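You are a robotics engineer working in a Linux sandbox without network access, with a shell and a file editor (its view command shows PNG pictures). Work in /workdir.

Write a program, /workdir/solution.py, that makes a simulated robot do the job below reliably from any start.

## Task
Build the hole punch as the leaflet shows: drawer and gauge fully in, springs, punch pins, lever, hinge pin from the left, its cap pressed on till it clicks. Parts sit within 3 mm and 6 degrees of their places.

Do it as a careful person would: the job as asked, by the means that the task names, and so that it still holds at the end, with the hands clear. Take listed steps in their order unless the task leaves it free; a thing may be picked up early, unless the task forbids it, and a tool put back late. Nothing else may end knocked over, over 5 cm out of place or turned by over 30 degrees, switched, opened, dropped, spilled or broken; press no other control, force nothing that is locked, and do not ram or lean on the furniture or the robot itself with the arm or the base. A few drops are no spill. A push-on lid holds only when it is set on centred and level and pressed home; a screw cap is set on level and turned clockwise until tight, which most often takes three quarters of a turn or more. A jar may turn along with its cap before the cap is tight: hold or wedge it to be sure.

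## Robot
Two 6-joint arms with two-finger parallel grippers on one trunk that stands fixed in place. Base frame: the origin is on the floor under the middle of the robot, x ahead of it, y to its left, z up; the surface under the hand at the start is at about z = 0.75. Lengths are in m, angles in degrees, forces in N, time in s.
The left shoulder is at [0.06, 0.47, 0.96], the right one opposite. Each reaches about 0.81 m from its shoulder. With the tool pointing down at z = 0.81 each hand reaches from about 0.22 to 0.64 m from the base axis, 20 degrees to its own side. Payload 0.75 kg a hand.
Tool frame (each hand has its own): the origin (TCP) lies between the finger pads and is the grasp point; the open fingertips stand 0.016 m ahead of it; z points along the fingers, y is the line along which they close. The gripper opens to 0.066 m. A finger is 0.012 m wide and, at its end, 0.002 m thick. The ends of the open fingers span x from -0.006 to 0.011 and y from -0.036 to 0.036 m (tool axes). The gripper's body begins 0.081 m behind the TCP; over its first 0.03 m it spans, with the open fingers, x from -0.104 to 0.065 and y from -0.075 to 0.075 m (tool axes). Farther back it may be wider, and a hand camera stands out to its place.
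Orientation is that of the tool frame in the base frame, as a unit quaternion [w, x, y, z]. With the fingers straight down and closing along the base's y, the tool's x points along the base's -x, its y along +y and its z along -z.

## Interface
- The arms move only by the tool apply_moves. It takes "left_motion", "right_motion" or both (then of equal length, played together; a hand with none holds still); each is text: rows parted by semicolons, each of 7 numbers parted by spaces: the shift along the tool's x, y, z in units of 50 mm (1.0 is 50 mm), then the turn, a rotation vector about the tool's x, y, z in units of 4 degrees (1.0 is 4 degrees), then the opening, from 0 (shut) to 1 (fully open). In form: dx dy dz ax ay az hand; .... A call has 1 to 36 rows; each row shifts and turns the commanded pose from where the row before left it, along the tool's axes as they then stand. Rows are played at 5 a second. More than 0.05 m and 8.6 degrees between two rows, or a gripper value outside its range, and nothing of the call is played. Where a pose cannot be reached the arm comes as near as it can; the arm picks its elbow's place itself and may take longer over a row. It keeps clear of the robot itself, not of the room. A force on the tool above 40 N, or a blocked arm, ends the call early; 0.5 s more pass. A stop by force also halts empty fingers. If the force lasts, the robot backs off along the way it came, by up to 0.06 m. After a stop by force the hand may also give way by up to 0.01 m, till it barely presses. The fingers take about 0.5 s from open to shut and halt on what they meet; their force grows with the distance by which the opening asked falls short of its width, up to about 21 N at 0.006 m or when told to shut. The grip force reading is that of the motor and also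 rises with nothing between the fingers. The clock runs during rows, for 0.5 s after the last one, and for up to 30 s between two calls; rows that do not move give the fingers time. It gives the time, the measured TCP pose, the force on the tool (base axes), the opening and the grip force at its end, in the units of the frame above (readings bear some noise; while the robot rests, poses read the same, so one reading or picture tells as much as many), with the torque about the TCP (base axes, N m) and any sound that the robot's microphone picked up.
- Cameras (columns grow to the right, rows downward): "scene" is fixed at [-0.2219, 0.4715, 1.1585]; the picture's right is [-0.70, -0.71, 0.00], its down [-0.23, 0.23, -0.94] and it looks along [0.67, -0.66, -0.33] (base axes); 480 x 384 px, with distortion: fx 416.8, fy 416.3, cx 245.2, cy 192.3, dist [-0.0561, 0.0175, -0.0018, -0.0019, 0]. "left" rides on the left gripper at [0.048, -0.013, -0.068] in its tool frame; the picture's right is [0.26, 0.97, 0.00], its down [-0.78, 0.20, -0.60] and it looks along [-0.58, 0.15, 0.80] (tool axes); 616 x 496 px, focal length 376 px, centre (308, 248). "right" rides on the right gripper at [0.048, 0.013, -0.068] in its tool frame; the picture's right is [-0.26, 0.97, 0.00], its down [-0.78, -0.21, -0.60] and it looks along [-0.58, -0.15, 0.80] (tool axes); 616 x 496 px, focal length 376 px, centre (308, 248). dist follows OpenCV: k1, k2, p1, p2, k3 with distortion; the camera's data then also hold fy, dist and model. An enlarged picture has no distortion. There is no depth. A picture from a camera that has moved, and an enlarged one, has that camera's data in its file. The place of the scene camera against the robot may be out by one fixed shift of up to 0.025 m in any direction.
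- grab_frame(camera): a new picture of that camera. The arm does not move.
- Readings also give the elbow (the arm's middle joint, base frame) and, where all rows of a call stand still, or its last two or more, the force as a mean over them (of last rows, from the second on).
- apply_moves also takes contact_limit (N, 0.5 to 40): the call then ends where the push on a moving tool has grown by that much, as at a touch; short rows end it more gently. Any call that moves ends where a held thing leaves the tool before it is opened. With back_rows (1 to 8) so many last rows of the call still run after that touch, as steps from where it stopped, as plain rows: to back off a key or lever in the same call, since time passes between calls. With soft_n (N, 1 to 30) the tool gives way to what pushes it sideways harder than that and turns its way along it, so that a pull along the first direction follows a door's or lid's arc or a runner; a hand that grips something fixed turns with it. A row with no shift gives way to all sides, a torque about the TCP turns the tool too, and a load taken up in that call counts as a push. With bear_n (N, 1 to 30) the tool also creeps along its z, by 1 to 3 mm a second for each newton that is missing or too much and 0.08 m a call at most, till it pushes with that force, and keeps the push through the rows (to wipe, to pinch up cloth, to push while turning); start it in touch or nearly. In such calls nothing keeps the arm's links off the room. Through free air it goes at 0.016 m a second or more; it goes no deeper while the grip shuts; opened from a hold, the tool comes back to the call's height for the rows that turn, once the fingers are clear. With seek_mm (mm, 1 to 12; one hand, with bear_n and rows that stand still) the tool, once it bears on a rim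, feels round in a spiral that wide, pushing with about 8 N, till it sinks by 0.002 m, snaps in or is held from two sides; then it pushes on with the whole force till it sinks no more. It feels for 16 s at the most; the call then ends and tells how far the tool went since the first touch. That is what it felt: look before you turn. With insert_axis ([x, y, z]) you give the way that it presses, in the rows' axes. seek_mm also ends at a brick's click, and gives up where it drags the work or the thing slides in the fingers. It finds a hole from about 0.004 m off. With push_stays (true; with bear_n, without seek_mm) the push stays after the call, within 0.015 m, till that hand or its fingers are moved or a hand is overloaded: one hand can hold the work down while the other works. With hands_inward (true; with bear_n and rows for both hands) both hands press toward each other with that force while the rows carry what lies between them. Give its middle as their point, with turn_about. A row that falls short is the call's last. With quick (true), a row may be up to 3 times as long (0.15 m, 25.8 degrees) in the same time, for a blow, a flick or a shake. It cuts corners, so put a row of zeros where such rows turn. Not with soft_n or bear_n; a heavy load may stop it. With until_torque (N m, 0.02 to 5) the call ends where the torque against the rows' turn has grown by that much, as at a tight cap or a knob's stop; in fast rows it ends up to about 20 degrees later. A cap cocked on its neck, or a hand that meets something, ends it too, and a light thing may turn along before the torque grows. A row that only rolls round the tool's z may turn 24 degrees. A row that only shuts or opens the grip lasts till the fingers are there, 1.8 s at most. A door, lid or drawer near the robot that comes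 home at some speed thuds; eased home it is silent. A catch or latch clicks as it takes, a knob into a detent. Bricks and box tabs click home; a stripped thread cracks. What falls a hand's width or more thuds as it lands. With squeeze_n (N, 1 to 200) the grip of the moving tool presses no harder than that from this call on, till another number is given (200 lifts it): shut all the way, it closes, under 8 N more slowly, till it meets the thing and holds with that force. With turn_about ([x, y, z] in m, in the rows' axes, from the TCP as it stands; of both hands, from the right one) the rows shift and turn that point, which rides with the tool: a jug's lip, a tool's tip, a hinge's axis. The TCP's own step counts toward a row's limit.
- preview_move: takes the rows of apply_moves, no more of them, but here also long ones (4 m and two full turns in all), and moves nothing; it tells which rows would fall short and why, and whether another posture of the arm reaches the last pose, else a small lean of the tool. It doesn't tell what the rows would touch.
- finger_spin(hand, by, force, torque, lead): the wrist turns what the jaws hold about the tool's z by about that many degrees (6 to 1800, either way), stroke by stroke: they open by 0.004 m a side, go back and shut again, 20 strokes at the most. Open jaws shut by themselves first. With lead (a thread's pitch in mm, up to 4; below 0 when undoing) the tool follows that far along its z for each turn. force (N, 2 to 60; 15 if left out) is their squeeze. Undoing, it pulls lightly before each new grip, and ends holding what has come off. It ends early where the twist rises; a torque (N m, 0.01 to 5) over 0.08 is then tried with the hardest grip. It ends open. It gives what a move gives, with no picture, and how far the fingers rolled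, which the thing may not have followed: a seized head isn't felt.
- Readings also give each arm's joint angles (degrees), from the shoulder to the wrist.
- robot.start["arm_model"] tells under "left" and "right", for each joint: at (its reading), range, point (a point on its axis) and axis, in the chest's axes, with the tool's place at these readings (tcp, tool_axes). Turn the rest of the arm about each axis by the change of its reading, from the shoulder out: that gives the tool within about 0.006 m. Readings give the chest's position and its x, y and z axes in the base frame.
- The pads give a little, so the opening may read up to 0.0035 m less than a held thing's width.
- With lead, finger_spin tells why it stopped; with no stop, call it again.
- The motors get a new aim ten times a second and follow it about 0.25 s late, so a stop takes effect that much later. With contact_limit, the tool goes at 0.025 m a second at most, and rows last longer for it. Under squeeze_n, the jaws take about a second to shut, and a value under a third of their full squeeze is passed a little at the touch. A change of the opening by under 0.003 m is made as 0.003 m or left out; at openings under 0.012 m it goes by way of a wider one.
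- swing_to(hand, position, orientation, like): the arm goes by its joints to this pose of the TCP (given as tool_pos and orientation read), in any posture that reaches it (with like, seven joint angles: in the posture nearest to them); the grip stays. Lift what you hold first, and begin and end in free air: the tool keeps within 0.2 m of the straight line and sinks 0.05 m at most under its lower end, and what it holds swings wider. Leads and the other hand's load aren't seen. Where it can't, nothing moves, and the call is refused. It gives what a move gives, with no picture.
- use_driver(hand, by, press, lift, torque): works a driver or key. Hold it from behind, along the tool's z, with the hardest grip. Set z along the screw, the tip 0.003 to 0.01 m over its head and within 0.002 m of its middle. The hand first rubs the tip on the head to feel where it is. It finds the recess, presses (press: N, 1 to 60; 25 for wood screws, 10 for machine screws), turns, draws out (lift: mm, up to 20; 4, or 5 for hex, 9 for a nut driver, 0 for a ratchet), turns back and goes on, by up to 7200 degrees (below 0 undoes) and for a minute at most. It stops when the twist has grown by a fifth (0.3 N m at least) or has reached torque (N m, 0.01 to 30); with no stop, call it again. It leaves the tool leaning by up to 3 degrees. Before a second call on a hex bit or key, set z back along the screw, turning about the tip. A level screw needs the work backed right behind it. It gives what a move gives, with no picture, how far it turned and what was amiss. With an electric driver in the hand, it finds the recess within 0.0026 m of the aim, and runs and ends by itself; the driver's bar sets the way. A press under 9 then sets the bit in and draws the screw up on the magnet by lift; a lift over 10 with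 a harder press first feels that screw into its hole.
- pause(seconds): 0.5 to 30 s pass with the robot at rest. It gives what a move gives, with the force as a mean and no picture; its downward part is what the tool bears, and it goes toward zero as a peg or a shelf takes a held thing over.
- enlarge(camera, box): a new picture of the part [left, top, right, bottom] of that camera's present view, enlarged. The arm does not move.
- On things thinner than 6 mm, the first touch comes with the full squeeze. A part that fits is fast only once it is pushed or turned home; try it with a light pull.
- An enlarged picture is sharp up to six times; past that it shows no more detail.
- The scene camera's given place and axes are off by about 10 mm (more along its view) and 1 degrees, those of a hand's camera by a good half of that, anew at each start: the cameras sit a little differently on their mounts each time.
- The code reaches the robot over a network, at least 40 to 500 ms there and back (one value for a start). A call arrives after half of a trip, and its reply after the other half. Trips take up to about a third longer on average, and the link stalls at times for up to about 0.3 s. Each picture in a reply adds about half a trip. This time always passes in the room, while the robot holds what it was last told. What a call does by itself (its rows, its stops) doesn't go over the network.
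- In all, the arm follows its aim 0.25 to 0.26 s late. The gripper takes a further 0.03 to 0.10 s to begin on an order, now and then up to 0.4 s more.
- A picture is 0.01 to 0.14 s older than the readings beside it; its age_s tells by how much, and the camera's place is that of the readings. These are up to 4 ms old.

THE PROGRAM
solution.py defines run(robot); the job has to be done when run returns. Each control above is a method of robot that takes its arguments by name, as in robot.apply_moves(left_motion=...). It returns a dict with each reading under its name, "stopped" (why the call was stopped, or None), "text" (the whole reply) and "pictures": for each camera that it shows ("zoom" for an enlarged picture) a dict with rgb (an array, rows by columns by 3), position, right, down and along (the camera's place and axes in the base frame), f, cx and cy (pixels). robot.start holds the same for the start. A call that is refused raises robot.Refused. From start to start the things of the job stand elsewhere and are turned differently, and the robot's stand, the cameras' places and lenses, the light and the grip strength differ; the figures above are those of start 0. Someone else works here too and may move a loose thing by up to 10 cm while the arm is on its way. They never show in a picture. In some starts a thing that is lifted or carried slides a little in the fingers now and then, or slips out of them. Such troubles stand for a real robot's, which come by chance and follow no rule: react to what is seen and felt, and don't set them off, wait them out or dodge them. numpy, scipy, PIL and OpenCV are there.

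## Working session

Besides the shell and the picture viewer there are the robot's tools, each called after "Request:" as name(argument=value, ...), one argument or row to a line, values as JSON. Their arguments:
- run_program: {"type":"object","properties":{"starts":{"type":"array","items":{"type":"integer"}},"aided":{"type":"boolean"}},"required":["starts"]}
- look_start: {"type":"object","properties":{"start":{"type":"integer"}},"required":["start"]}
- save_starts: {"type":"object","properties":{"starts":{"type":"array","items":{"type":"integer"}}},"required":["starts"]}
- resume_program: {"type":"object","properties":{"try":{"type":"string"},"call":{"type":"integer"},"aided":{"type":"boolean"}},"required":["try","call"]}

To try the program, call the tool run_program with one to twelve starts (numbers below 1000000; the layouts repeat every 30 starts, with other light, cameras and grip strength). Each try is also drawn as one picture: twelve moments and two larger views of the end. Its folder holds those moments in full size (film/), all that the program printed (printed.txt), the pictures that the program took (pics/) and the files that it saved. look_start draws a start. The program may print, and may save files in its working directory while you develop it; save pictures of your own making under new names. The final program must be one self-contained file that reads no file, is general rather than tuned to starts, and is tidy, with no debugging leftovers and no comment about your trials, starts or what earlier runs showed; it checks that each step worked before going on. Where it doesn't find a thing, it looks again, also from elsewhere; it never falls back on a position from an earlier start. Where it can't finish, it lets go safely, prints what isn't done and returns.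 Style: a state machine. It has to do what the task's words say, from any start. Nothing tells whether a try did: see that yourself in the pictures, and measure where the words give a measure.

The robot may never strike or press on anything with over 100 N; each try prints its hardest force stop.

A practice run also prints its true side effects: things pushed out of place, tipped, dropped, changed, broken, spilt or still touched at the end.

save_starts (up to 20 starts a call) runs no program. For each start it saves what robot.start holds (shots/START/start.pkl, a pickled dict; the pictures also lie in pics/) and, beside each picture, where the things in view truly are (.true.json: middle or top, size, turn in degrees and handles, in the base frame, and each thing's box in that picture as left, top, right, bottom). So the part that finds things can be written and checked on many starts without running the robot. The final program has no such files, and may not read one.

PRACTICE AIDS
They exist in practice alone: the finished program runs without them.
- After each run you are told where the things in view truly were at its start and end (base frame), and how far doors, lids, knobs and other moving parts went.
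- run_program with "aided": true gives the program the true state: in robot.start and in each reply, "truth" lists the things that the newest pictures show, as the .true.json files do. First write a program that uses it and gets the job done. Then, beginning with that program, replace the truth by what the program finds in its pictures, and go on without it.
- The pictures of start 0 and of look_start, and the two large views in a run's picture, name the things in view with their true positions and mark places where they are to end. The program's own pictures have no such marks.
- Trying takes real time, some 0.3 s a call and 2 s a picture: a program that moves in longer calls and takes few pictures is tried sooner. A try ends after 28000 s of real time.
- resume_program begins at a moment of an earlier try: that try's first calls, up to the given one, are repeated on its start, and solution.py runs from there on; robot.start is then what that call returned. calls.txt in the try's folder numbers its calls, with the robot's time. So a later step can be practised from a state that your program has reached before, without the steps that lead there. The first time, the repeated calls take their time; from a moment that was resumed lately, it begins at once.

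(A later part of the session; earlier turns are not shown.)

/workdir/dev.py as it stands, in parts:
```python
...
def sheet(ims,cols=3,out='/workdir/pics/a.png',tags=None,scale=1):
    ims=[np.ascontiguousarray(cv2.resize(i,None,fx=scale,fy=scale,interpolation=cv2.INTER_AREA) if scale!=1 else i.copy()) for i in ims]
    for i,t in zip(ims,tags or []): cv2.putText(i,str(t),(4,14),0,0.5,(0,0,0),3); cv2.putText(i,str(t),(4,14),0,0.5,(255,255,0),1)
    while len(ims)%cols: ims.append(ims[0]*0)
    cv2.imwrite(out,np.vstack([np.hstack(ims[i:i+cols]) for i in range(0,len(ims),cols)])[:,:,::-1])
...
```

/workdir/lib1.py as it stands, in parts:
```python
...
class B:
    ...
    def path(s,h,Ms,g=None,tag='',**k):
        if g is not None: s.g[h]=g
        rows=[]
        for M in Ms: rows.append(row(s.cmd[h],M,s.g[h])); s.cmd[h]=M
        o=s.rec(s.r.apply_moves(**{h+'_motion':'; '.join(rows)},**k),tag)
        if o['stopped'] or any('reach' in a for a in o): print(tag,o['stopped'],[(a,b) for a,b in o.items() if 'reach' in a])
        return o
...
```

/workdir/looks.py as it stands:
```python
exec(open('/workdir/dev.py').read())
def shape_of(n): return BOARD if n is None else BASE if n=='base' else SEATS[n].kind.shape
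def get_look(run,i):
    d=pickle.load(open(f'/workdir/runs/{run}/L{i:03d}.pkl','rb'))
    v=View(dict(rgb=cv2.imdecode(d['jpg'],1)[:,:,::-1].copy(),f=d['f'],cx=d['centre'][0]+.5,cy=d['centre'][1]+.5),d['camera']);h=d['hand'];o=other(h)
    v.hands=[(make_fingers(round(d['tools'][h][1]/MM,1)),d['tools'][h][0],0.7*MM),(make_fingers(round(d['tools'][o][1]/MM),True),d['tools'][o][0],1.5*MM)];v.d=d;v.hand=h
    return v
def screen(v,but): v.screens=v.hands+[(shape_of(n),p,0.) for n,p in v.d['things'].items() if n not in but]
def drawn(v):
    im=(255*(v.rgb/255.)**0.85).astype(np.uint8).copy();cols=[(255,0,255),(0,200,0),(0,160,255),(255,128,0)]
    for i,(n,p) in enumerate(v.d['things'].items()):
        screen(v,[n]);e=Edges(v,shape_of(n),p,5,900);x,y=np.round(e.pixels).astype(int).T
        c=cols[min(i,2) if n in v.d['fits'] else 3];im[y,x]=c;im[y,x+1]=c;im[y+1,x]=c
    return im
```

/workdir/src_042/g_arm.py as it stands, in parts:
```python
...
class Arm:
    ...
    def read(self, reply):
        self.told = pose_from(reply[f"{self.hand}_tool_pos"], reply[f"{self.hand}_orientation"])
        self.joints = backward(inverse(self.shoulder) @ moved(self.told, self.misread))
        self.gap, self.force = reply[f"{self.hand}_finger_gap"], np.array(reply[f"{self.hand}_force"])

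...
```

```bash
cd /workdir; for r in runs/042_*; do echo -n "${r#runs/042_start}: "; awk '/force left/{f=$4} /heard: snap/{printf "snap@%s ", f} /heard/&&!/snap/{printf "%s ", $4}' $r/out.txt; grep -E "^\[[0-9]+\] check .* choose" $r/out.txt | sed -E 's/^\[[0-9]+\] check (.*) choose \[ *([^]]*)\].*/\1:\2/' | awk -F: '{split($2,a," "); n=$1; gsub(/[a-z]+ /,"",n); printf "%s %.1f/%.1f/%.0f | ", substr(n,1,3),a[1],a[2],a[3]}'; echo; done; grep -B14 -A3 "PRINT Trouble" runs/042_start1376/out.txt | cut -c1-170;  grep -E "find (right spring|drawer)|PRINT" runs/042_start{421,512,726}/out.txt | cut -c1-150
```

```text
1030: snap@18 dra 0.8/1.1/2 | gau 0.3/0.4/1 | spr 0.7/0.6/2 | spr -0.0/1.2/2 | pin 0.3/0.4/0 | pin 0.3/0.8/1 | lev -0.7/0.4/1 | pin 1.2/0.6/0 | cap -0.3/0.6/3 | dra -0.3/1.8/4 | gau -0.3/0.4/2 | 
1156: snap@16 dra 0.3/1.2/2 | gau 0.3/0.4/1 | spr -0.9/0.5/1 | spr -0.4/1.6/1 | pin 0.5/0.4/1 | pin 0.4/0.2/1 | lev -0.6/0.5/1 | pin 1.5/0.7/1 | cap -0.1/0.4/1 | dra -0.1/0.8/3 | gau 0.4/0.7/3 | 
1253: snap@12 dra 0.6/0.8/0 | gau 0.4/0.9/3 | spr -0.0/0.4/5 | spr -1.3/1.1/3 | pin 0.3/0.4/0 | pin 0.3/0.4/1 | lev -0.8/0.4/1 | pin 0.8/0.6/0 | cap 0.0/0.7/0 | dra 0.3/0.4/1 | gau -0.1/1.0/1 | 
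1376: snap@16 dra -2.1/6.0/3 | gau 0.4/0.9/3 | spr -1.1/0.3/0 | spr -0.2/0.1/1 | pin 0.4/0.3/1 | pin 0.5/0.8/2 | lev -0.6/0.5/0 | pin 0.3/0.9/1 | cap 0.2/0.7/1 | dra 0.8/5.3/2 | gau 0.1/0.4/2 | 
1467: snap@16 dra -0.2/2.2/0 | gau -0.1/0.4/1 | spr 0.1/0.4/2 | spr -0.2/0.8/2 | pin 0.5/0.5/1 | pin 0.4/0.6/1 | lev -0.5/0.3/1 | pin 1.2/0.4/0 | cap -0.2/0.8/1 | dra 0.5/0.8/1 | gau -0.1/0.3/1 | 
300: snap@18 dra 0.5/1.0/0 | gau 0.1/0.1/1 | spr 0.4/0.5/1 | spr -1.4/0.6/2 | pin 0.3/0.5/0 | pin 0.3/0.8/1 | lev -0.6/0.3/1 | pin 1.5/0.6/1 | cap -0.9/0.8/0 | dra 0.5/1.3/1 | gau -0.0/0.3/1 | 
421: snap@16 dra 0.5/1.0/2 | gau 0.3/0.4/1 | spr -0.9/0.6/0 | spr -1.7/0.6/0 | pin 0.4/0.5/0 | pin 0.3/0.7/1 | lev -0.5/0.6/0 | pin 1.7/0.6/0 | cap 0.0/0.7/0 | dra 0.5/0.8/1 | gau -0.0/1.1/1 | 
512: snap@18 dra 0.5/1.4/1 | gau 0.2/0.7/2 | spr 0.9/0.4/2 | spr -0.1/0.6/3 | pin 0.4/0.4/0 | pin 0.2/0.6/1 | lev -0.7/0.4/1 | pin 1.1/0.8/1 | cap -0.5/0.9/1 | dra 0.1/0.3/0 | gau 0.3/1.5/1 | 
604: snap@18 dra -0.1/1.8/0 | gau 0.4/0.3/3 | spr -1.2/1.1/4 | spr -0.8/0.7/1 | pin 0.3/0.6/0 | pin 0.3/0.2/1 | lev -0.7/0.2/1 | pin 1.6/0.7/0 | cap 0.2/0.7/0 | dra 0.3/0.7/2 | gau 0.3/0.6/2 | 
726: snap@18 dra 0.8/0.8/1 | gau -0.3/0.7/1 | spr -0.8/0.4/0 | spr 0.9/0.5/1 | pin 0.6/0.3/1 | pin 0.4/0.6/1 | lev -0.4/0.3/1 | pin 1.3/0.6/1 | cap -0.1/0.8/1 | dra 0.6/1.1/1 | gau 0.2/0.4/1 | 
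847: snap@14 dra 0.7/1.7/3 | gau 0.2/0.2/1 | spr -1.6/1.0/2 | spr -0.7/1.1/2 | pin 0.5/0.8/1 | pin 0.4/0.2/1 | lev -0.7/0.7/1 | pin 0.8/0.6/1 | cap 0.1/0.3/1 | dra 0.2/1.0/0 | gau 0.2/0.2/1 | 
938: snap@18 dra 0.6/0.8/2 | gau -0.0/0.4/1 | spr 0.3/0.7/2 | spr -0.0/0.6/3 | pin 0.6/0.2/1 | pin 0.4/0.6/1 | lev -0.5/0.4/1 | pin 0.5/0.6/2 | cap 0.0/0.6/0 | dra 0.4/1.7/3 | gau 0.1/0.6/1 | 
[128] picked gauge left 20 gap 9.9 slip [ 1.71  0.75 -2.43  0.98 -1.08 -0.44]
[128] ==== S12 insert gauge ('left', 20) cpu 72 t 293.3
[131] L50 left z1.0 board:0.86/314(0.5,0.1d) base:0.70/213(0.2,0.1d)
[132] watch right True [-252.3    29.52  168.99]
[133] L51 right z1.0 board:0.79/420(4.7,0.7d) base:0.77/367(4.8,0.0d)
[135] L52 right z1.0 board:0.79/419(0.4,0.1d) base:0.77/365(0.1,0.0d) gauge:0.85/125(4.7,1.0d)
[136] L53 right z5.0 board:0.84/118(0.1,0.0d) base:0.73/156(0.4,0.2d) gauge:0.70/197(0.3,1.6d)
[137] L54 left z1.0 board:0.80/148(0.8,0.1d) base:0.69/116(4.8,0.2d) gauge:0.85/134(0.9,0.5d)
[138] L55 left z2.2 board:0.78/16(0.2,0.1d) base:0.62/95(0.5,0.0d) gauge:0.73/129(0.3,0.3d)
[138] prefers gauge False
[138]    F l look short 116.2 aside [-5.1 -2.9] rot [ 1.9  0.8 -1.2] F [-1.2  2.6 -1. ] base [-0.19  0.01] 0.0
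[139]    F l slide 106.0 short 105.6 aside [ 2.4 -0.1] rot [ 0.  -0.2 -0.2] F [ 2.3 -1.2 -0.4]
[140] L56 right z5.0 board:0.98/75(0.0,0.0d) base:0.74/243(5.7,0.4d) gauge:0.72/207(0.8,0.1d)
[141] L57 left z2.2 board:0.82/115(0.2,0.1d) base:0.76/38(3.8,0.2d) gauge:0.73/131(0.1,0.1d)
[141] PRINT Trouble in insert: the gauge pushes the base along
[141] ==== S13 recover gauge ('left', 20) cpu 77 t 319.5
[147] L58 right z1.0 board:0.93/490(1.0,0.1d) base:0.80/405(9.5,0.2d)
[148] ==== S14 choose gauge ('left', 20) cpu 77 t 341.7
runs/042_start421/out.txt:[23] find drawer [ -69.94 -310.43    1.4 ] [-1.17  1.15 90.08] merit 1.6512450214429515 cpu 14
runs/042_start421/out.txt:[40] find right spring [139.93 213.48   0.34] [-0.08  0.58 -0.04] merit 0.70769024547227 cpu 32
runs/042_start421/out.txt:[234] PRINT Trouble in pick: the right spring is not where it was
runs/042_start421/out.txt:[245] find right spring [120.99  48.87   0.11] [ 0.21 -0.11 -0.1 ] merit 0.9948622221203054 cpu 66
runs/042_start421/out.txt:[611] PRINT The hole punch is built.
runs/042_start512/out.txt:[22] find drawer [ -18.55 -303.1     0.7 ] [ -1.01   1.11 119.14] merit 1.8610821292860134 cpu 15
runs/042_start512/out.txt:[40] find right spring [117.93  86.1   -0.43] [ 0.34  0.11 -0.03] merit 0.8149747486236807 cpu 33
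runs/042_start512/out.txt:[206] PRINT Trouble in pick: the right spring is not where it was
runs/042_start512/out.txt:[217] find right spring [ 32.05 113.44   0.01] [ 0.56 -0.4   0.16] merit 0.8869579739720757 cpu 71
runs/042_start512/out.txt:[624] PRINT The hole punch is built.
runs/042_start726/out.txt:[22] find drawer [ -57.81 -321.76    4.78] [  9.46   4.82 -59.38] merit 1.5921498059079373 cpu 14
runs/042_start726/out.txt:[41] find right spring [143.98 139.37   0.48] [0.44 0.37 0.01] merit 0.8857866824551704 cpu 33
runs/042_start726/out.txt:[49] PRINT Trouble in pick: the drawer is not where it was
runs/042_start726/out.txt:[60] find drawer [ -79.49 -383.22  -11.4 ] [  3.24   0.27 -54.35] merit 0.5033799003816385 cpu 118
runs/042_start726/out.txt:[633] PRINT The hole punch is built.
```

```bash
cd /workdir; cat > v7.py <<'EOF'
# last enlarged look at the cap in each run, without any overlay
exec(open('/workdir/looks.py').read())
ims=[];tags=[]
for r in sorted(glob.glob('/workdir/runs/'+sys.argv[1]+'*')):
    L=[int(l.split()[1][1:]) for l in open(r+'/out.txt') if len(l.split())>3 and l.split()[1][0]=='L' and l.split()[1][1:].isdigit() and sys.argv[2]+':' in l and 'z1.0' not in l]
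    v=get_look(os.path.basename(r),L[-1]);ims.append((255*(v.rgb/255.)**0.7).astype(np.uint8));tags.append(r.split('start')[1])
sheet(ims,4,tags=tags,scale=0.62)
EOF
python3 v7.py 042_ cap
```

```text
(no output)
```

View /workdir/pics/a.png

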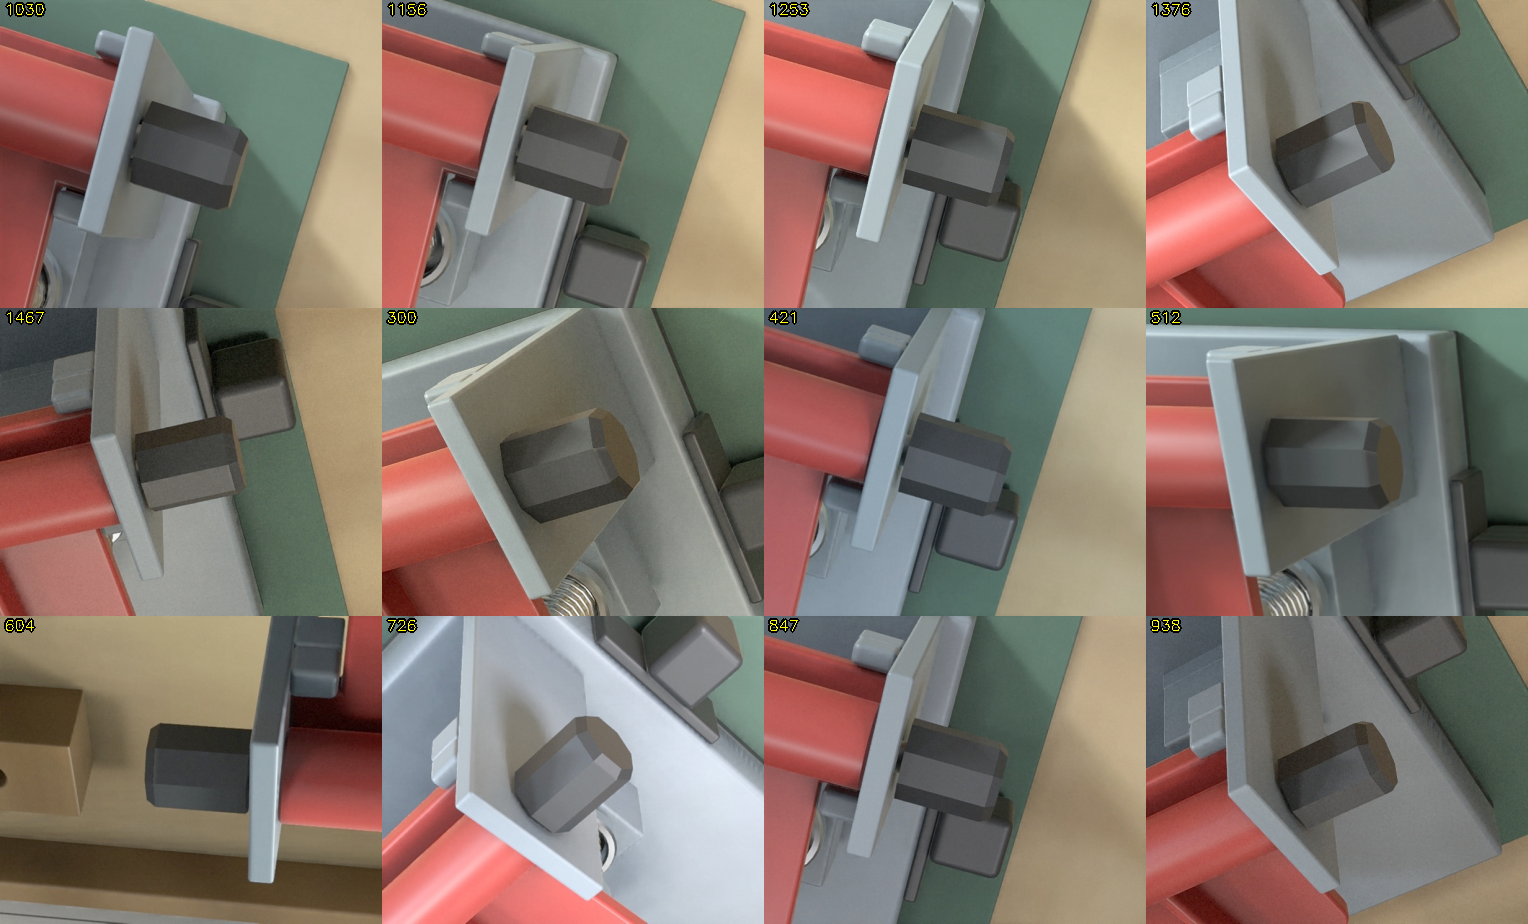

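```bash
cd /workdir; sed -n '/==== S0[6-9] insert drawer/,/==== S13/p' runs/042_start1376/out.txt | cut -c1-175 | head -90; echo; sed -n '/insert gauge/,/==== S11/p' runs/040_start43/out.txt | cut -c1-175 | head -32
```

```text
[107] ==== S10 insert gauge ('left', 12) cpu 50 t 237.2
[109] L41 left z1.0 board:0.94/273(0.8,0.1d) base:0.71/156(0.0,0.1d)
[111] watch right True [-252.44   27.43  164.75]
[112] L42 right z1.0 board:0.81/326(8.0,1.1d) base:0.76/372(8.3,0.2d)
[114] L43 right z1.0 board:0.80/319(0.2,0.1d) base:0.76/367(0.1,0.1d) gauge:0.68/118(3.5,2.5d)
[115] L44 right z5.0 board:0.79/143(0.3,0.1d) base:0.80/189(0.4,0.1d) gauge:0.59/213(0.4,3.1d)
[116] L45 left z1.0 board:0.71/151(1.0,0.1d) base:0.50/125(0.2,0.1d) gauge:0.88/107(0.5,0.2d)
[117] L46 left z2.1 base:0.56/81(0.1,0.1d) gauge:0.77/118(0.3,0.1d)
[117]    F l look short 108.7 aside [-1.2 -0.9] rot [-3.6 -2.3  1. ] F [ 1.  -1.  -1.1] base [-7.8   0.28] -0.0
[118]    F l peck 102.0 short 103.3 aside [-0.3 -1.4] rot [ 0.3  0.1 -0.2] F [-3.3  9.   3. ]
[119]    F l peck 102.0 short 103.4 aside [-0.7 -0.3] rot [0.3 0.3 0.2] F [-3.8  7.5  2.4]
[120]    F l go_on 95.5 short 95.4 aside [-0.4 -0.5] rot [0.3 0.2 0.1] F [-4.   8.3  2.1]
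[121] L47 right z5.0 board:0.86/113(0.2,0.0d) base:0.81/251(0.2,0.1d) gauge:0.71/147(0.4,0.2d)
[122] L48 left z2.0 board:0.82/61(0.3,0.1d) base:0.58/64(0.5,0.2d) gauge:0.73/99(0.1,0.0d)
[122]    F l look short 95.9 aside [ 0.1 -0.7] rot [0.1 0.2 0.4] F [-4.   8.3  2.1] base [-7.96  0.04] 0.1
[123]    F l slide 77.0 short 84.5 aside [ 1.5 -4.4] rot [ 0.4  1.2 -0.1] F [-2.2  8.4 -1.1]
[124] L49 right z4.9 board:0.69/111(0.2,0.0d) base:0.80/220(7.3,3.7d) gauge:0.68/172(0.3,0.2d)
[125] L50 left z1.8 board:0.78/141(0.5,0.0d) base:0.49/50(0.2,0.0d) gauge:0.90/101(2.3,2.0d)
[125] prefers gauge False
[125] PRINT Trouble in insert: the gauge pushes the base along
[125] ==== S11 recover gauge ('left', 12) cpu 55 t 266.6
[132] ==== S13 insert gauge ('left', 12) cpu 55 t 291.9
[134] L52 left z1.0 board:0.90/273(1.0,0.1d) base:0.73/103(0.2,0.0d)
[135] watch right True [-211.24  -20.99  202.07]
[136] L53 right z1.0 board:0.81/384(1.5,0.1d) base:0.79/431(0.1,0.0d)
[138] L54 right z1.0 board:0.84/287(0.1,0.0d) base:0.79/386(0.1,0.0d) gauge:0.65/63(1.0,0.3d)
[139] L55 right z5.0 board:0.98/74(0.1,0.0d) base:0.82/205(0.0,0.0d) gauge:0.81/159(4.5,1.3d)
[140] L56 left z1.0 board:0.66/97(1.3,0.2d) base:0.62/105(0.2,0.1d) gauge:0.89/111(0.7,1.1d)
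[141] L57 left z1.9 board:0.47/10!(0.0,0.0d) base:0.54/98(0.1,0.0d) gauge:0.83/112(0.2,0.2d)
[141] prefers gauge False
[141]    F l look short 116.1 aside [0.4 1.4] rot [ 0.7 -0.4  0.2] F [-0.3  2.  -1.4] base [ 2.23 -6.91] 4.0
[142]    F l slide 106.0 short 104.3 aside [ 1.4 -0.4] rot [-0.3 -0.2 -0.3] F [ 3.4 -5.3 -0.5]
```

```bash
cd /workdir && ls && ls src && wc -l src/* solution.py && cat mk.sh && ls -d runs/* 2>/dev/null | tail -15
```

```text
an10.py
an11.py
an12.py
an13.py
an14.py
an15.py
an16.py
an2.py
an3.py
an4.py
an5.py
an6.py
an7.py
an8.py
an9.py
ba0.py
base.pkl
cams0.pkl
cams6.pkl
dev.py
e1.py
e10.py
e11.py
e12.py
e13.py
e14.py
e15.py
e16.py
e17.py
e18.py
e19.py
e2.py
e20.py
e21.py
e22.py
e23.py
e24.py
e25.py
e26.py
e3.py
e4.py
e5.py
e6.py
e7.py
e8.py
e9.py
ed.py
f1.py
f10.py
f2.py
f3.py
f4.py
f5.py
f6.py
f7.py
f8.py
f9.py
fit1.pkl
fit2.pkl
fit3.pkl
fit4.pkl
g1.py
h1.py
h1a.txt
h1b.txt
h2.py
h3.py
h3a.txt
h3b.txt
h4.py
h5.py
h6.py
h7.py
h8.py
lever.pkl
lib0.py
lib1.py
lint.py
looks.py
mk.sh
mont.py
o.sh
p1.py
p2.py
p3.py
p4.py
p4a.txt
p4a2.txt
p4b.txt
p5.py
p5a.txt
p6.py
p7.py
p8.py
p8a.txt
p8b.txt
p9.py
pics
pm.py
pm2.py
q1.py
r1.py
r2.py
r3.py
r4.py
r5.py
r6.py
refit.py
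res.sh
runs
s1.py
s2.py
s3.py
shots
show.py
solution.py
src
src_036
src_038
src_039
src_040
src_042
src_old
start0
t1.py
t2.py
t_a.py
t_job.py
t_survey.py
tab.py
tab.txt
tab2.py
v1.py
v2.py
v3.py
v4.py
v5.py
v6.py
v7.py
views.py
x1.py
x2.py
x3.py
x4.py
z_debug.py
a_geometry.py
b_shape.py
c_models.py
d_vision.py
e_kinematics.py
f_belief.py
g_arm.py
h_scene.py
i_routes.py
j_finder.py
k_plans.py
l_handling.py
m_job.py
   121 src/a_geometry.py
   153 src/b_shape.py
   229 src/c_models.py
   267 src/d_vision.py
    68 src/e_kinematics.py
    99 src/f_belief.py
   171 src/g_arm.py
   234 src/h_scene.py
   163 src/i_routes.py
   192 src/j_finder.py
   119 src/k_plans.py
   419 src/l_handling.py
   224 src/m_job.py
  2572 solution.py
  5031 total
#!/bin/bash
cd /workdir; if [ -z "$1" ]; then cat src/[a-y]_*.py | grep -v "#DBG" > solution.py; else cat src/[a-y]_*.py "$@" > solution.py; fi; python3 -c "exec(open('/workdir/solution.py').read())"
runs/040_start81
runs/040_start84
runs/041_start59
runs/042_start1030
runs/042_start1156
runs/042_start1253
runs/042_start1376
runs/042_start1467
runs/042_start300
runs/042_start421
runs/042_start512
runs/042_start604
runs/042_start726
runs/042_start847
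runs/042_start938
```

```bash
cd /workdir && cat src/a_geometry.py src/b_shape.py src/c_models.py
```

```text
"""Builds the hole punch with two arms, guided by the hand cameras.

Every thing is described by a small solid model. Its edges are fitted to the pictures, which gives
the pose of the cameras over the parts board and the pose of each part, lying or held.
Poses are 4 x 4 matrices in metres; the models are written in millimetres.
"""
import collections
import functools
import heapq
import itertools

import cv2
import numpy as np
from scipy.spatial import ConvexHull
from scipy.spatial.transform import Rotation

MM = 0.001
DEG = np.pi / 180
X, Y, Z = np.eye(3)
HANDS = ("left", "right")


# ---------------------------------------------------------------- geometry

def unit(v):
    v = np.asarray(v, float)
    return v / (np.linalg.norm(v, axis=-1, keepdims=True) + 1e-12)


def skew(v):
    return np.array([[0, -v[2], v[1]], [v[2], 0, -v[0]], [-v[1], v[0], 0]])


def turn(vector):
    """Rotation matrix of a rotation vector."""
    angle = np.sqrt(np.dot(vector, vector))
    k = skew(vector)
    if angle < 1e-9:
        return np.eye(3) + k
    return np.eye(3) + np.sin(angle) / angle * k + (1 - np.cos(angle)) / angle ** 2 * k @ k


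def turn_vector(rotation):
    return cv2.Rodrigues(np.ascontiguousarray(rotation))[0].ravel() if np.trace(rotation) < 2.99 else 0.5 * np.array(
        [rotation[2, 1] - rotation[1, 2], rotation[0, 2] - rotation[2, 0], rotation[1, 0] - rotation[0, 1]])


def turn_onto(a, b):
    """The shortest rotation that takes direction a to direction b."""
    axis = np.cross(a, b)
    return turn(unit(axis) * np.arctan2(np.linalg.norm(axis), np.dot(a, b)))


def pose(position=(0, 0, 0), rotation=None):
    m = np.eye(4)
    m[:3, 3] = position
    if rotation is not None:
        m[:3, :3] = rotation
    return m


def at(x=0.0, y=0.0, z=0.0, yaw=0.0):
    """A pose from millimetres and a turn about z in degrees."""
    return pose(np.array([x, y, z]) * MM, turn(Z * yaw * DEG))


def inverse(m):
    return pose(-m[:3, :3].T @ m[:3, 3], m[:3, :3].T)


def moved(m, shift):
    return pose(m[:3, 3] + shift, m[:3, :3])


def apply(m, points):
    return np.asarray(points) @ m[:3, :3].T + m[:3, 3]


def stepped(m, step):
    """The pose after a shift and a turn along its own axes."""
    return m @ pose(step[:3], turn(step[3:]))


def turned_about(m, point, rotation):
    return pose(point + rotation @ (m[:3, 3] - point), rotation @ m[:3, :3])


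def difference(a, b):
    """The step, along the axes of a, that leads from a to b."""
    d = inverse(a) @ b
    return np.r_[d[:3, 3], turn_vector(d[:3, :3])]


def between(a, b, share):
    return stepped(a, difference(a, b) * share)


def spread(shift_mm, turn_deg, frame=None):
    """Covariance of a pose's step, from errors along the axes of a frame given relative to that pose."""
    sigma = np.r_[np.ones(3) * shift_mm * MM, np.ones(3) * turn_deg * DEG]
    lever = np.eye(6) if frame is None else lever_of(frame)
    return lever @ np.diag(sigma ** 2) @ lever.T


def lever_of(frame):
    """Turns a small step along a frame's own axes into the same motion along the outer axes."""
    lever = np.zeros((6, 6))
    lever[:3, :3] = lever[3:, 3:] = frame[:3, :3]
    lever[:3, 3:] = skew(frame[:3, 3]) @ frame[:3, :3]
    return lever


def size_of(step):
    """Millimetres and degrees of a step."""
    return np.linalg.norm(step[:3]) / MM, np.linalg.norm(step[3:]) / DEG


def angle_between(a, b):
    return np.arccos(np.clip(unit(a) @ unit(b), -1, 1)) / DEG


# ---------------------------------------------------------------- solid models

def circle(radius, centre=(0, 0), sides=24, phase=0.5):
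    angles = (np.arange(sides) + phase) * 2 * np.pi / sides
    return np.c_[np.cos(angles), np.sin(angles)] * radius + centre


def octagon(across_flats):
    return circle(across_flats / 2 / np.cos(np.pi / 8), sides=8)


def rectangle(a, b):
    return np.array([[a[0], b[0]], [a[1], b[0]], [a[1], b[1]], [a[0], b[1]]], float)


def layer(outline, level, axis=2):
    """A flat outline placed at a level along an axis."""
    return np.insert(np.asarray(outline, float), axis, level, axis=1)


class Shape:
    """A union of convex solids with lines drawn on them; knows which of its edges a camera sees."""

    def __init__(self):
        self.corners = np.zeros((0, 3))
        self.solids, self.pieces, self.lines = [], [], []
        self.sketches = {}

    def _add_corners(self, points):
        first = len(self.corners)
        self.corners = np.vstack([self.corners, np.asarray(points, float) * MM])
        return first

    def solid(self, points, bevel=0.0, edges=True, creases=True):
        first = self._add_corners(points)
        hull = ConvexHull(self.corners[first:])
        planes = hull.equations
        self.pieces.append(hull.points)
        self.solids.append(planes[np.unique(planes.round(5), axis=0, return_index=True)[1]])
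        for face, others in enumerate(hull.neighbors if edges else []):
            for k, other in enumerate(others):
                bend = planes[face, :3] @ planes[other, :3]
                if other > face and bend < 0.9999:
                    i, j = np.delete(hull.simplices[face], k) + first
                    crease = creases and bend < 0.9
                    self.lines.append((i, j, planes[face, :3], planes[other, :3], bevel * MM * (bend < 0.9), crease, False))
        return self

    def prism(self, outline, span, axis=2, **options):
        return self.solid(np.vstack([layer(outline, level, axis) for level in span]), **options)

    def box(self, x, y, z, **options):
        return self.prism(rectangle(sorted(x), sorted(y)), z, **options)

    def lathe(self, profile, centre=(0, 0), axis=2, sides=24, **options):
        """A convex round solid from pairs of level and radius."""
        return self.solid(np.vstack([layer(circle(r, centre, sides), level, axis) for level, r in profile]), **options)

    def draw(self, outline, level, axis=2, facing=1):
        """A closed line on a face, such as the mouth of a hole."""
        first, count = self._add_corners(layer(outline, level, axis)), len(outline)
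        normal = np.eye(3)[axis] * facing
        self.lines += [(first + k, first + (k + 1) % count, normal, normal, 0.0, True, True) for k in range(count)]
        return self

    def add(self, other, place=np.eye(4)):
        first, rotation = self._add_corners(apply(place, other.corners) / MM), place[:3, :3]
        self.solids += [planes @ inverse(place) for planes in other.solids]
        self.pieces += [apply(place, corners) for corners in other.pieces]
        self.lines += [(i + first, j + first, rotation @ n1, rotation @ n2, *rest) for i, j, n1, n2, *rest in other.lines]
        return self

    def finish(self, spacing=0.5):
        """Samples the edges and drops those that lie within the body or on a flat seam."""
        self.planes = np.vstack(self.solids)
        self.first_plane = np.cumsum([0] + [len(s) for s in self.solids[:-1]])
        self.spacing = spacing * MM
        self.middle = (self.corners.min(0) + self.corners.max(0)) / 2
        self.radius = np.linalg.norm(self.corners - self.middle, axis=1).max()
        i, j, n1, n2, bevel, crease, drawn = (np.array(column) for column in zip(*self.lines))
        run = self.corners[j] - self.corners[i]
        counts = np.maximum(1, np.round(np.linalg.norm(run, axis=1) / self.spacing)).astype(int)
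        line = np.repeat(np.arange(len(i)), counts)
        share = np.concatenate([(np.arange(n) + 0.5) / n for n in counts])
        point = self.corners[i][line] + run[line] * share[:, None]
        n1, n2, bevel, crease, drawn = n1[line], n2[line], bevel[line], crease[line], drawn[line]
        cosine = (n1 * n2).sum(1, keepdims=True)
        along1, along2 = unit(n1 * cosine - n2), unit(n2 * cosine - n1)
        open1 = self.distance(point + (n1 * 0.05 + along1 * 0.1) * MM) > 0
        open2 = self.distance(point + (n2 * 0.05 + along2 * 0.1) * MM) > 0
        free = self.distance(point + unit(n1 + n2) * 0.1 * MM) > 0
        convex = open1 & open2 & free
        hollow = (open1 ^ open2) & ~free & crease & ~drawn
        n1, n2 = (np.where((hollow & open2)[:, None], -n1, n1), np.where((hollow & open1)[:, None], -n2, n2))
        keep = convex | hollow | (drawn & free)
        self.point, self.tangent, self.n1, self.n2 = point[keep], unit(run)[line][keep], n1[keep], n2[keep]
        self.bevel, self.crease, self.flat = (bevel * convex)[keep], crease[keep], (hollow | drawn)[keep]
        self.rank = (np.arange(len(self.point)) * 0.6180339887) % 1
        self.feelers = point[np.unique(np.round(point / (4 * MM)), axis=0, return_index=True)[1]]
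        return self

    def distance(self, points):
        """About how far the points are from the body; below zero inside it."""
        heights = points @ self.planes[:, :3].T + self.planes[:, 3]
        return np.maximum.reduceat(heights, self.first_plane, axis=1).min(1)

    def hides(self, eye, points, swell=0.0):
        """Tells for each point whether the body lies between it and the eye."""
        start = (self.planes[:, :3] @ eye + self.planes[:, 3] - swell).astype(np.float32)
        rate = ((points - eye) @ self.planes[:, :3].T).astype(np.float32)
        rate[np.abs(rate) < 1e-9] = 1e-9
        crossing = -start / rate
        enter = np.maximum.reduceat(np.where(rate < 0, crossing, 0), self.first_plane, axis=1)
        leave = np.minimum.reduceat(np.where(rate > 0, crossing, 1), self.first_plane, axis=1)
        return (enter < leave).any(1)

    def edges_facing(self, eye):
        """Indices and places of the edge samples that face the eye, and which of them are outlines."""
        sight = unit(eye - self.point)
        front1, front2 = (self.n1 * sight).sum(1), (self.n2 * sight).sum(1)
        outline = (front1 * front2 < 0) & ~self.flat
        index = np.flatnonzero(outline | (self.crease & (front1 > 0.08) & (front2 > 0.08)))
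        middle = unit(self.n1[index] + self.n2[index])
        side = unit(np.cross(self.tangent[index], sight[index]))
        side *= np.sign((side * middle).sum(1))[:, None]
        outward = np.where(outline[index, None], side, middle)
        inset = middle / (middle * self.n1[index]).sum(1, keepdims=True)
        place = self.point[index] + self.bevel[index, None] * (outward - inset)
        return index, place, self.point[index] + middle * 0.15 * MM, outline[index]

    def sketch(self, eye):
        """A few edge points, with their directions, as they show from about that side."""
        key = tuple(np.round(unit(eye - self.middle) * 5).astype(int))
        if key not in self.sketches:
            index, points, probes, outline = self.edges_facing(eye)
            length = np.linalg.norm(np.cross(self.tangent[index], unit(eye - points)), axis=1) * (0.3 + 0.7 * outline)
            order = np.argsort(self.rank[index] / (length + 1e-6))[:600]
            order = order[~self.hides(eye, probes[order])][:int(np.clip(self.radius / MM, 40, 150))]
            self.sketches[key] = points[order], self.tangent[index[order]]
        return self.sketches[key]

    def gap_to(self, other, relative, within=0.03):
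        """The least distance to another shape, whose pose is given in this one's frame."""
        gap = within
        for a, b, m in ((self, other, relative), (other, self, inverse(relative))):
            if np.linalg.norm(apply(m, b.middle) - a.middle) < a.radius + b.radius + within:
                points = apply(m, b.feelers)
                points = points[((points > a.corners.min(0) - within) & (points < a.corners.max(0) + within)).all(1)]
                if len(points):
                    gap = min(gap, a.distance(points).min())
        return gap


# ---------------------------------------------------------------- the things of the job

def make_board():
    s = Shape().box((-120, 160), (-345, 345), (-12, 0), bevel=0.6)
    s.box((152, 160), (-345, 345), (0, 15.4), bevel=0.6)
    s.box((-75, 75), (-85, 85), (0, 1))
    s.box((101, 123), (-195, -105), (0, 17.7), bevel=0.6)
    s.box((108, 122), (-290, -266), (0, 6), bevel=0.6)
    s.box((9, 105.5), (253, 261), (0, 8), bevel=0.6).box((9, 105.5), (289, 297), (0, 8), bevel=0.6)
    for y in (125, 175):
        s.draw(circle(3.6, (112, -y), 12), 17.7)
        s.lathe([(0, 3.5), (6, 3.5)], (105, y), sides=16)
    for y in (-303, -223):
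        s.box((50, 70), (y - 4, y + 4), (0, 9.8), bevel=0.5)
        for x in (54, 63.3):
            s.box((x, x + 2.7), (y - 4, y + 4), (9.8, 12.8), bevel=0.5)
    return s.finish(1.0)


def make_base():
    s = Shape().box((-57.7, 57.7), (-61.6, 61.6), (1, 3.5), bevel=0.3).box((-58, 58), (-62, 62), (3.5, 20), bevel=1.5)
    for k in (-1, 1):
        s.box((3, 36), (k * 24, k * 46), (24, 41), bevel=0.8).box((25, 36), (k * 24, k * 46), (20, 25), bevel=0.8)
        s.lathe([(41, 9), (44.9, 9)], (14, k * 35)).draw(circle(7.5, (14, k * 35)), 44.91)
        s.box((29, 58), (k * 52, k * 56), (20, 87), bevel=0.8).box((29, 58), (k * 45, k * 52), (61, 67), bevel=0.8)
        for x in ((29, 33.5), (54.5, 58)):
            s.box(x, (k * 45, k * 52), (67, 72.7), bevel=0.8)
        s.draw(circle(3.05, (44, 78.1), 16), k * 56, 1, k).draw(circle(3.05, (44, 78.1), 16), k * 52, 1, -k)
    s.draw(rectangle((-1.9, 29.9), (3.6, 16)), -62, 1, -1).draw(rectangle((-40, -28), (8.4, 16.2)), 62, 1, 1)
    return s.finish()


def make_drawer():
    s = Shape().box((0, 119), (-15.3, 15.3), (0, 10.6), bevel=0.8).draw(rectangle((2.1, 116.4), (-13.4, 13.4)), 10.6)
    return s.box((-2.65, 0), (-17.95, 17.95), (-1, 14), bevel=0.8).box((-18, -2.65), (-6.9, 6.9), (-1.4, 16.6), bevel=1.5).finish()


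def make_gauge():
    return Shape().box((0, 100), (-5.65, 5.65), (0, 7.3), bevel=0.6).box((-12, 0), (-9.2, 9.2), (0, 22.7), bevel=1.5).finish()


def make_spring():
    """An open coil: seen from any one side it is one turn shorter than it stands."""
    s = Shape().lathe([(1.4, 6.3), (16.6, 6.3)], bevel=0.7).draw(circle(4.9), 16.6).draw(circle(4.9), 1.4, facing=-1)
    return s.box((-0.1, 0.1), (-0.1, 0.1), (0, 18), edges=False).finish()


def make_pin():
    return Shape().lathe([(0, 7), (7, 7)]).lathe([(-34.5, 3), (0, 3)]).finish()


def make_lever():
    s = Shape().lathe([(-51.5, 6.95), (51.5, 6.95)], axis=1, bevel=0.5).box((-10, 9.7), (-51.5, 51.5), (-10.85, -6.85), bevel=0.8)
    wing = np.vstack([[(-9, 44.2)], circle(5.45, (-40.5, 38.75), 16, 0)[4:8], [(-53.8, 25.4)]])
    handle = np.vstack([[(-50, 25.1)], circle(8.1, (-91.9, 17), 16, 0)[4:9]])
    for outline in (wing, handle):
        s.prism(np.vstack([outline, outline * [1, -1]]), (-10.85, -6.85), bevel=0.8)
    for k in (-1, 1):
        s.box((-91.9, -5.5), (k * 22.2, k * 25.1), (-6.85, 0.7), bevel=0.8).draw(circle(2.9, sides=16), k * 51.5, 1, k)
    return s.finish()


def octagonal(profile):
    """An eight-sided solid along x from pairs of level and width across the flats."""
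    return Shape().solid(np.vstack([layer(octagon(width), level, 0) for level, width in profile]))


def make_hinge_pin():
    s = octagonal([(-11.7, 10.8), (-10.9, 12.05), (0, 12.05)])
    return s.lathe([(0, 2.47), (121.5, 2.47), (124.5, 1.1)], axis=0, creases=False).draw(circle(1.1, sides=8), 124.5, 0).finish()


def make_cap():
    return octagonal([(-15.9, 10.2), (-14.3, 12.05), (0, 12.05)]).draw(octagon(6), 0, 0).finish()


def make_leaflet():
    return Shape().prism([(172, -12), (385, 255), (400, 255), (400, -12)], (-260, 260), axis=1).finish(8)


@functools.lru_cache(maxsize=200)
def make_fingers(gap_mm, whole_hand=False):
    """The fingers in the tool's frame; the whole hand has the gripper's body and the camera as well."""
    s = Shape()
    for k in (-1, 1):
        def sides(z):
            return k * (gap_mm / 2 + 0.08 + 0.0974 * (16 - z)), k * (gap_mm / 2 + 1.8 + 0.4365 * (16 - z))

        s.solid([(x, y, z) for z in (16, -38) for x in (-0.9 - 0.357 * (16 - z), 9.1 + 0.193 * (16 - z)) for y in sides(z)])
        s.lines = [line for line in s.lines if s.corners[list(line[:2]), 2].max() > 0 or whole_hand]
        knee = [(19.5, -38), (12.5, -39)] + list(circle(8.5, (18, -48.84), 16)[[2, 1, 0, 15, 14, 13, 12]])
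        s.solid([(x, y, z) for x, z in knee for y in (sides(z)[0], sides(-38)[1])], edges=whole_hand)
        s.box((-20, 20), (k * (gap_mm / 2 + 7), sides(-38)[1]), (-81, -38 if whole_hand else -57), edges=whole_hand)
    if whole_hand:
        s.box((-30, 45), (-75, 75), (-190, -81)).box((-104, 65), (-45, 45), (-150, -81)).box((32, 64), (-30, 30), (-81, -60))
    return s.finish(3 if whole_hand else 0.5)


BOARD, BASE, LEAFLET = make_board(), make_base(), make_leaflet()
TABLE = Shape().box((-400, 600), (-800, 800), (-40, -12)).finish(100)
PLATFORM = Shape().box((-300, 185), (-600, 600), (700, 840)).finish(100)


class Grip:
    """A way to hold a part: the point between the fingertips, the closing line and the way of the fingers.

    With no width it is a way to push the part with the edge of the shut fingertips.
    """
    PINCH, NAIL = np.array([4, 0, 12]) * MM, np.array([-0.9, 0, 16]) * MM

    def __init__(self, point, closing, approach, width, leans, cost=0.0, for_fitting=True):
        self.point, self.closing, self.approach = np.array(point) * MM, unit(closing), unit(approach)
        self.width, self.leans, self.cost, self.for_fitting = width * MM, leans, cost, for_fitting
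        self.touch = self.PINCH if width else self.NAIL

    def tool(self, lean):
        """The tool's pose in the part's frame, leaning toward its camera by so many degrees."""
        axes = np.c_[np.cross(self.closing, self.approach), self.closing, self.approach] @ turn(Y * -lean * DEG)
        return pose(self.point - axes @ self.touch, axes)


class Kind:
    """A sort of part: its shape, the ways it can lie and the ways it can be held.

    Round ones have an axis. end_for_end turns round one whose two ends look much the same, reversal one whose ends are the same.
    """

    def __init__(self, shape, weight_centre, undersides, grips, axis=None, end_for_end=None, reversal=None):
        self.shape, self.grips, self.axis, self.end_for_end, self.reversal = shape, grips, axis, end_for_end, reversal
        self.centre = np.array(weight_centre) * MM
        self.rests = [self._resting(unit(down)) for down in undersides]
        self.long = shape.radius > 0.04

    def _resting(self, down):
        """The pose in which the part lies on that side, its weight's centre over the origin."""
        planes = ConvexHull(self.shape.corners).equations
        depth = -(planes[:, :3] @ self.centre + planes[:, 3])
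        face = np.argmax(planes[:, :3] @ down / depth)
        normal = planes[face, :3]
        rotation = turn(X * np.pi) @ turn_onto(normal, Z) if normal[2] > 0.5 else turn_onto(normal, -Z)
        return pose(Z * depth[face] - rotation @ self.centre, rotation)

    def spins(self):
        """The turns that leave a part as it was."""
        spins = [np.eye(4)] if self.axis is None else [pose(rotation=turn(self.axis * a * DEG)) for a in range(0, 360, 15)]
        return spins if self.reversal is None else spins + [self.reversal @ spin for spin in spins]

    def levelled(self, place):
        """The same pose of a round part, spun so that its y lies level."""
        side = np.cross(Z, place[:3, :3] @ (Z if self.axis is None else self.axis))
        if self.axis is not Z or np.linalg.norm(side) < 0.2:
            return place
        local = place[:3, :3].T @ unit(side)
        return place @ pose(rotation=turn(self.axis * np.arctan2(np.cross(Y, local) @ self.axis, local @ Y)))


def both_ways(point, closing, approach, width, leans, **options):
    return [Grip(point, closing * k, approach, width, leans, **options) for k in (1, -1)]


USUAL_LEANS, ANY_LEAN = (20, 28, 12, 36), (0, 15, -15, 30)
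DRAWER = Kind(make_drawer(), (48, 0, 4), [-Z, Z, Y, -Y],
              [Grip((72, 0, 7.5), Y, -Z, 30.7, USUAL_LEANS)] + both_ways((50, 0, 7.5), Y, -Z, 30.7, ANY_LEAN, for_fitting=False),
              end_for_end=at(118, 0, 0, 180))
GAUGE = Kind(make_gauge(), (25, 0, 7), [-Z, Y, -Y],
             [Grip((64, 0, 6), Y, -Z, 11.3, USUAL_LEANS)] + both_ways((28, 0, 6), Y, -Z, 11.3, ANY_LEAN, for_fitting=False)
             + both_ways((-6, 0, 17), X, -Z, 12, (-40, 50), for_fitting=False, cost=20), end_for_end=at(94, 0, 0, 180))
SPRING = Kind(make_spring(), (0, 0, 9), [-Z, X],
              [Grip((0, 0, 11.5), Y, -Z, 13, USUAL_LEANS + (5, -45, -52)), Grip((-2.5, 0, 12.5), Y, -Z, 13, USUAL_LEANS, cost=8)],
              axis=Z, reversal=pose(Z * 0.018, turn(X * np.pi)))
PIN = Kind(make_pin(), (0, 0, -7), [-Z, X, Z], [Grip((0, 0, 3), Y, -Z, 14, USUAL_LEANS + (5, -15, -30, -45, -52))], axis=Z)
LEVER = Kind(make_lever(), (-25, 0, -6), [-Z], both_ways((-24, 0, -0.5), Y, -Z, 50.2, (12, 20, 4, 28, -10, -20)))
HINGE_PIN = Kind(make_hinge_pin(), (30, 0, 0), [-Z],
                 [Grip((-7, 0, -1), Y, -Z, 12, USUAL_LEANS)] + both_ways((30, 0, 0), Y, -Z, 5, ANY_LEAN, for_fitting=False),
                 axis=X, end_for_end=at(112.8, 0, 0, 180))
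CAP = Kind(make_cap(), (-8.5, 0, 0), [-Z, X, -X],
           [Grip((-10, 0, 0.5), Y, -Z, 12, USUAL_LEANS + (50, 60)), Grip((-5, 0, 0.5), -Y, -Z, 12, (50,), for_fitting=False)],
           axis=X, end_for_end=at(-15.9, 0, 0, 180))


class Seat:
    """A part's place on the base and its way in. Distances are millimetres short of the place.

    The tip leads, and meets an opening at each of the mouths. Within the slack the part counts as home;
    that is measured at its mark, which stays in sight.
    """

    def __init__(self, kind, place, way, tip, mouths, let_go, slack, push=None, rests_on=()):
        self.kind, self.pose, self.way, self.tip = kind, place, way, np.array(tip) * MM
        self.mouths, self.let_go, self.slack = np.array(mouths) * MM, let_go * MM, slack * MM
        self.push, self.rests_on = push, rests_on
        self.mark = push.point if push else kind.shape.middle

    def short(self, distance):
        return moved(self.pose, -self.way * distance)

    def spin_of(self, place):
        """How a round part at that place is spun about its axis, against the seat."""
        if self.kind.axis is None:
            return np.eye(3)
        rotation = self.pose[:3, :3].T @ place[:3, :3]
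        return turn_onto(rotation @ self.kind.axis, self.kind.axis) @ rotation

    def misfit(self, place, point):
        """How far a point of the part is short of its place and off its way, and the part's tilt in degrees."""
        away = apply(place, point) - apply(self.pose, point)
        tilt = turn_vector((self.pose[:3, :3] @ self.spin_of(place)).T @ place[:3, :3])
        return -away @ self.way, np.linalg.norm(np.cross(away, self.way)), np.linalg.norm(tilt) / DEG


def push_at(x, z, leans):
    return Grip((x, 0, z), Y, -Z, 0, leans)


LOW_PUSH, FLAT_PUSH = (32, 27, 38, 23), (80, 72, 60, 45, 30)
SEATS = {
    "drawer": Seat(DRAWER, at(14, -62, 4.8, 90), Y, (119, 0, 5), [119], 87, 1.5, push_at(-18, 8, LOW_PUSH)),
    "gauge": Seat(GAUGE, at(-34, 62, 8.6, -90), -Y, (100, 0, 3.6), [100], 77, 1.5, push_at(-12, 7, LOW_PUSH)),
    "left spring": Seat(SPRING, at(14, 35, 41), -Z, (0, 0, 0), [3.7], 0.3, 2),
    "right spring": Seat(SPRING, at(14, -35, 41), -Z, (0, 0, 0), [3.7], 0.3, 2),
    "left pin": Seat(PIN, at(14, 35, 59), -Z, (0, 0, -34.5), [34.5, 16.5], 2, 2.2, rests_on=["left spring"]),
    "right pin": Seat(PIN, at(14, -35, 59), -Z, (0, 0, -34.5), [34.5, 16.5], 2, 2.2, rests_on=["right spring"]),
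    "lever": Seat(LEVER, at(44, 0, 78), -Z, (0, 0, -10), [19.8, 5.5], 0.3, 1.5),
    "hinge pin": Seat(HINGE_PIN, at(44, 56, 78, -90), -Y, (124.5, 0, 0), [124.5, 120, 16.5], 1, 3,
                      push_at(-11.7, 0, FLAT_PUSH), rests_on=["lever"]),
    "cap": Seat(CAP, at(44, -56.5, 78, 90), Y, (0, 0, 0), [12], 2.2, 1.8, push_at(-15.9, 0, FLAT_PUSH), rests_on=["hinge pin"]),
}
```

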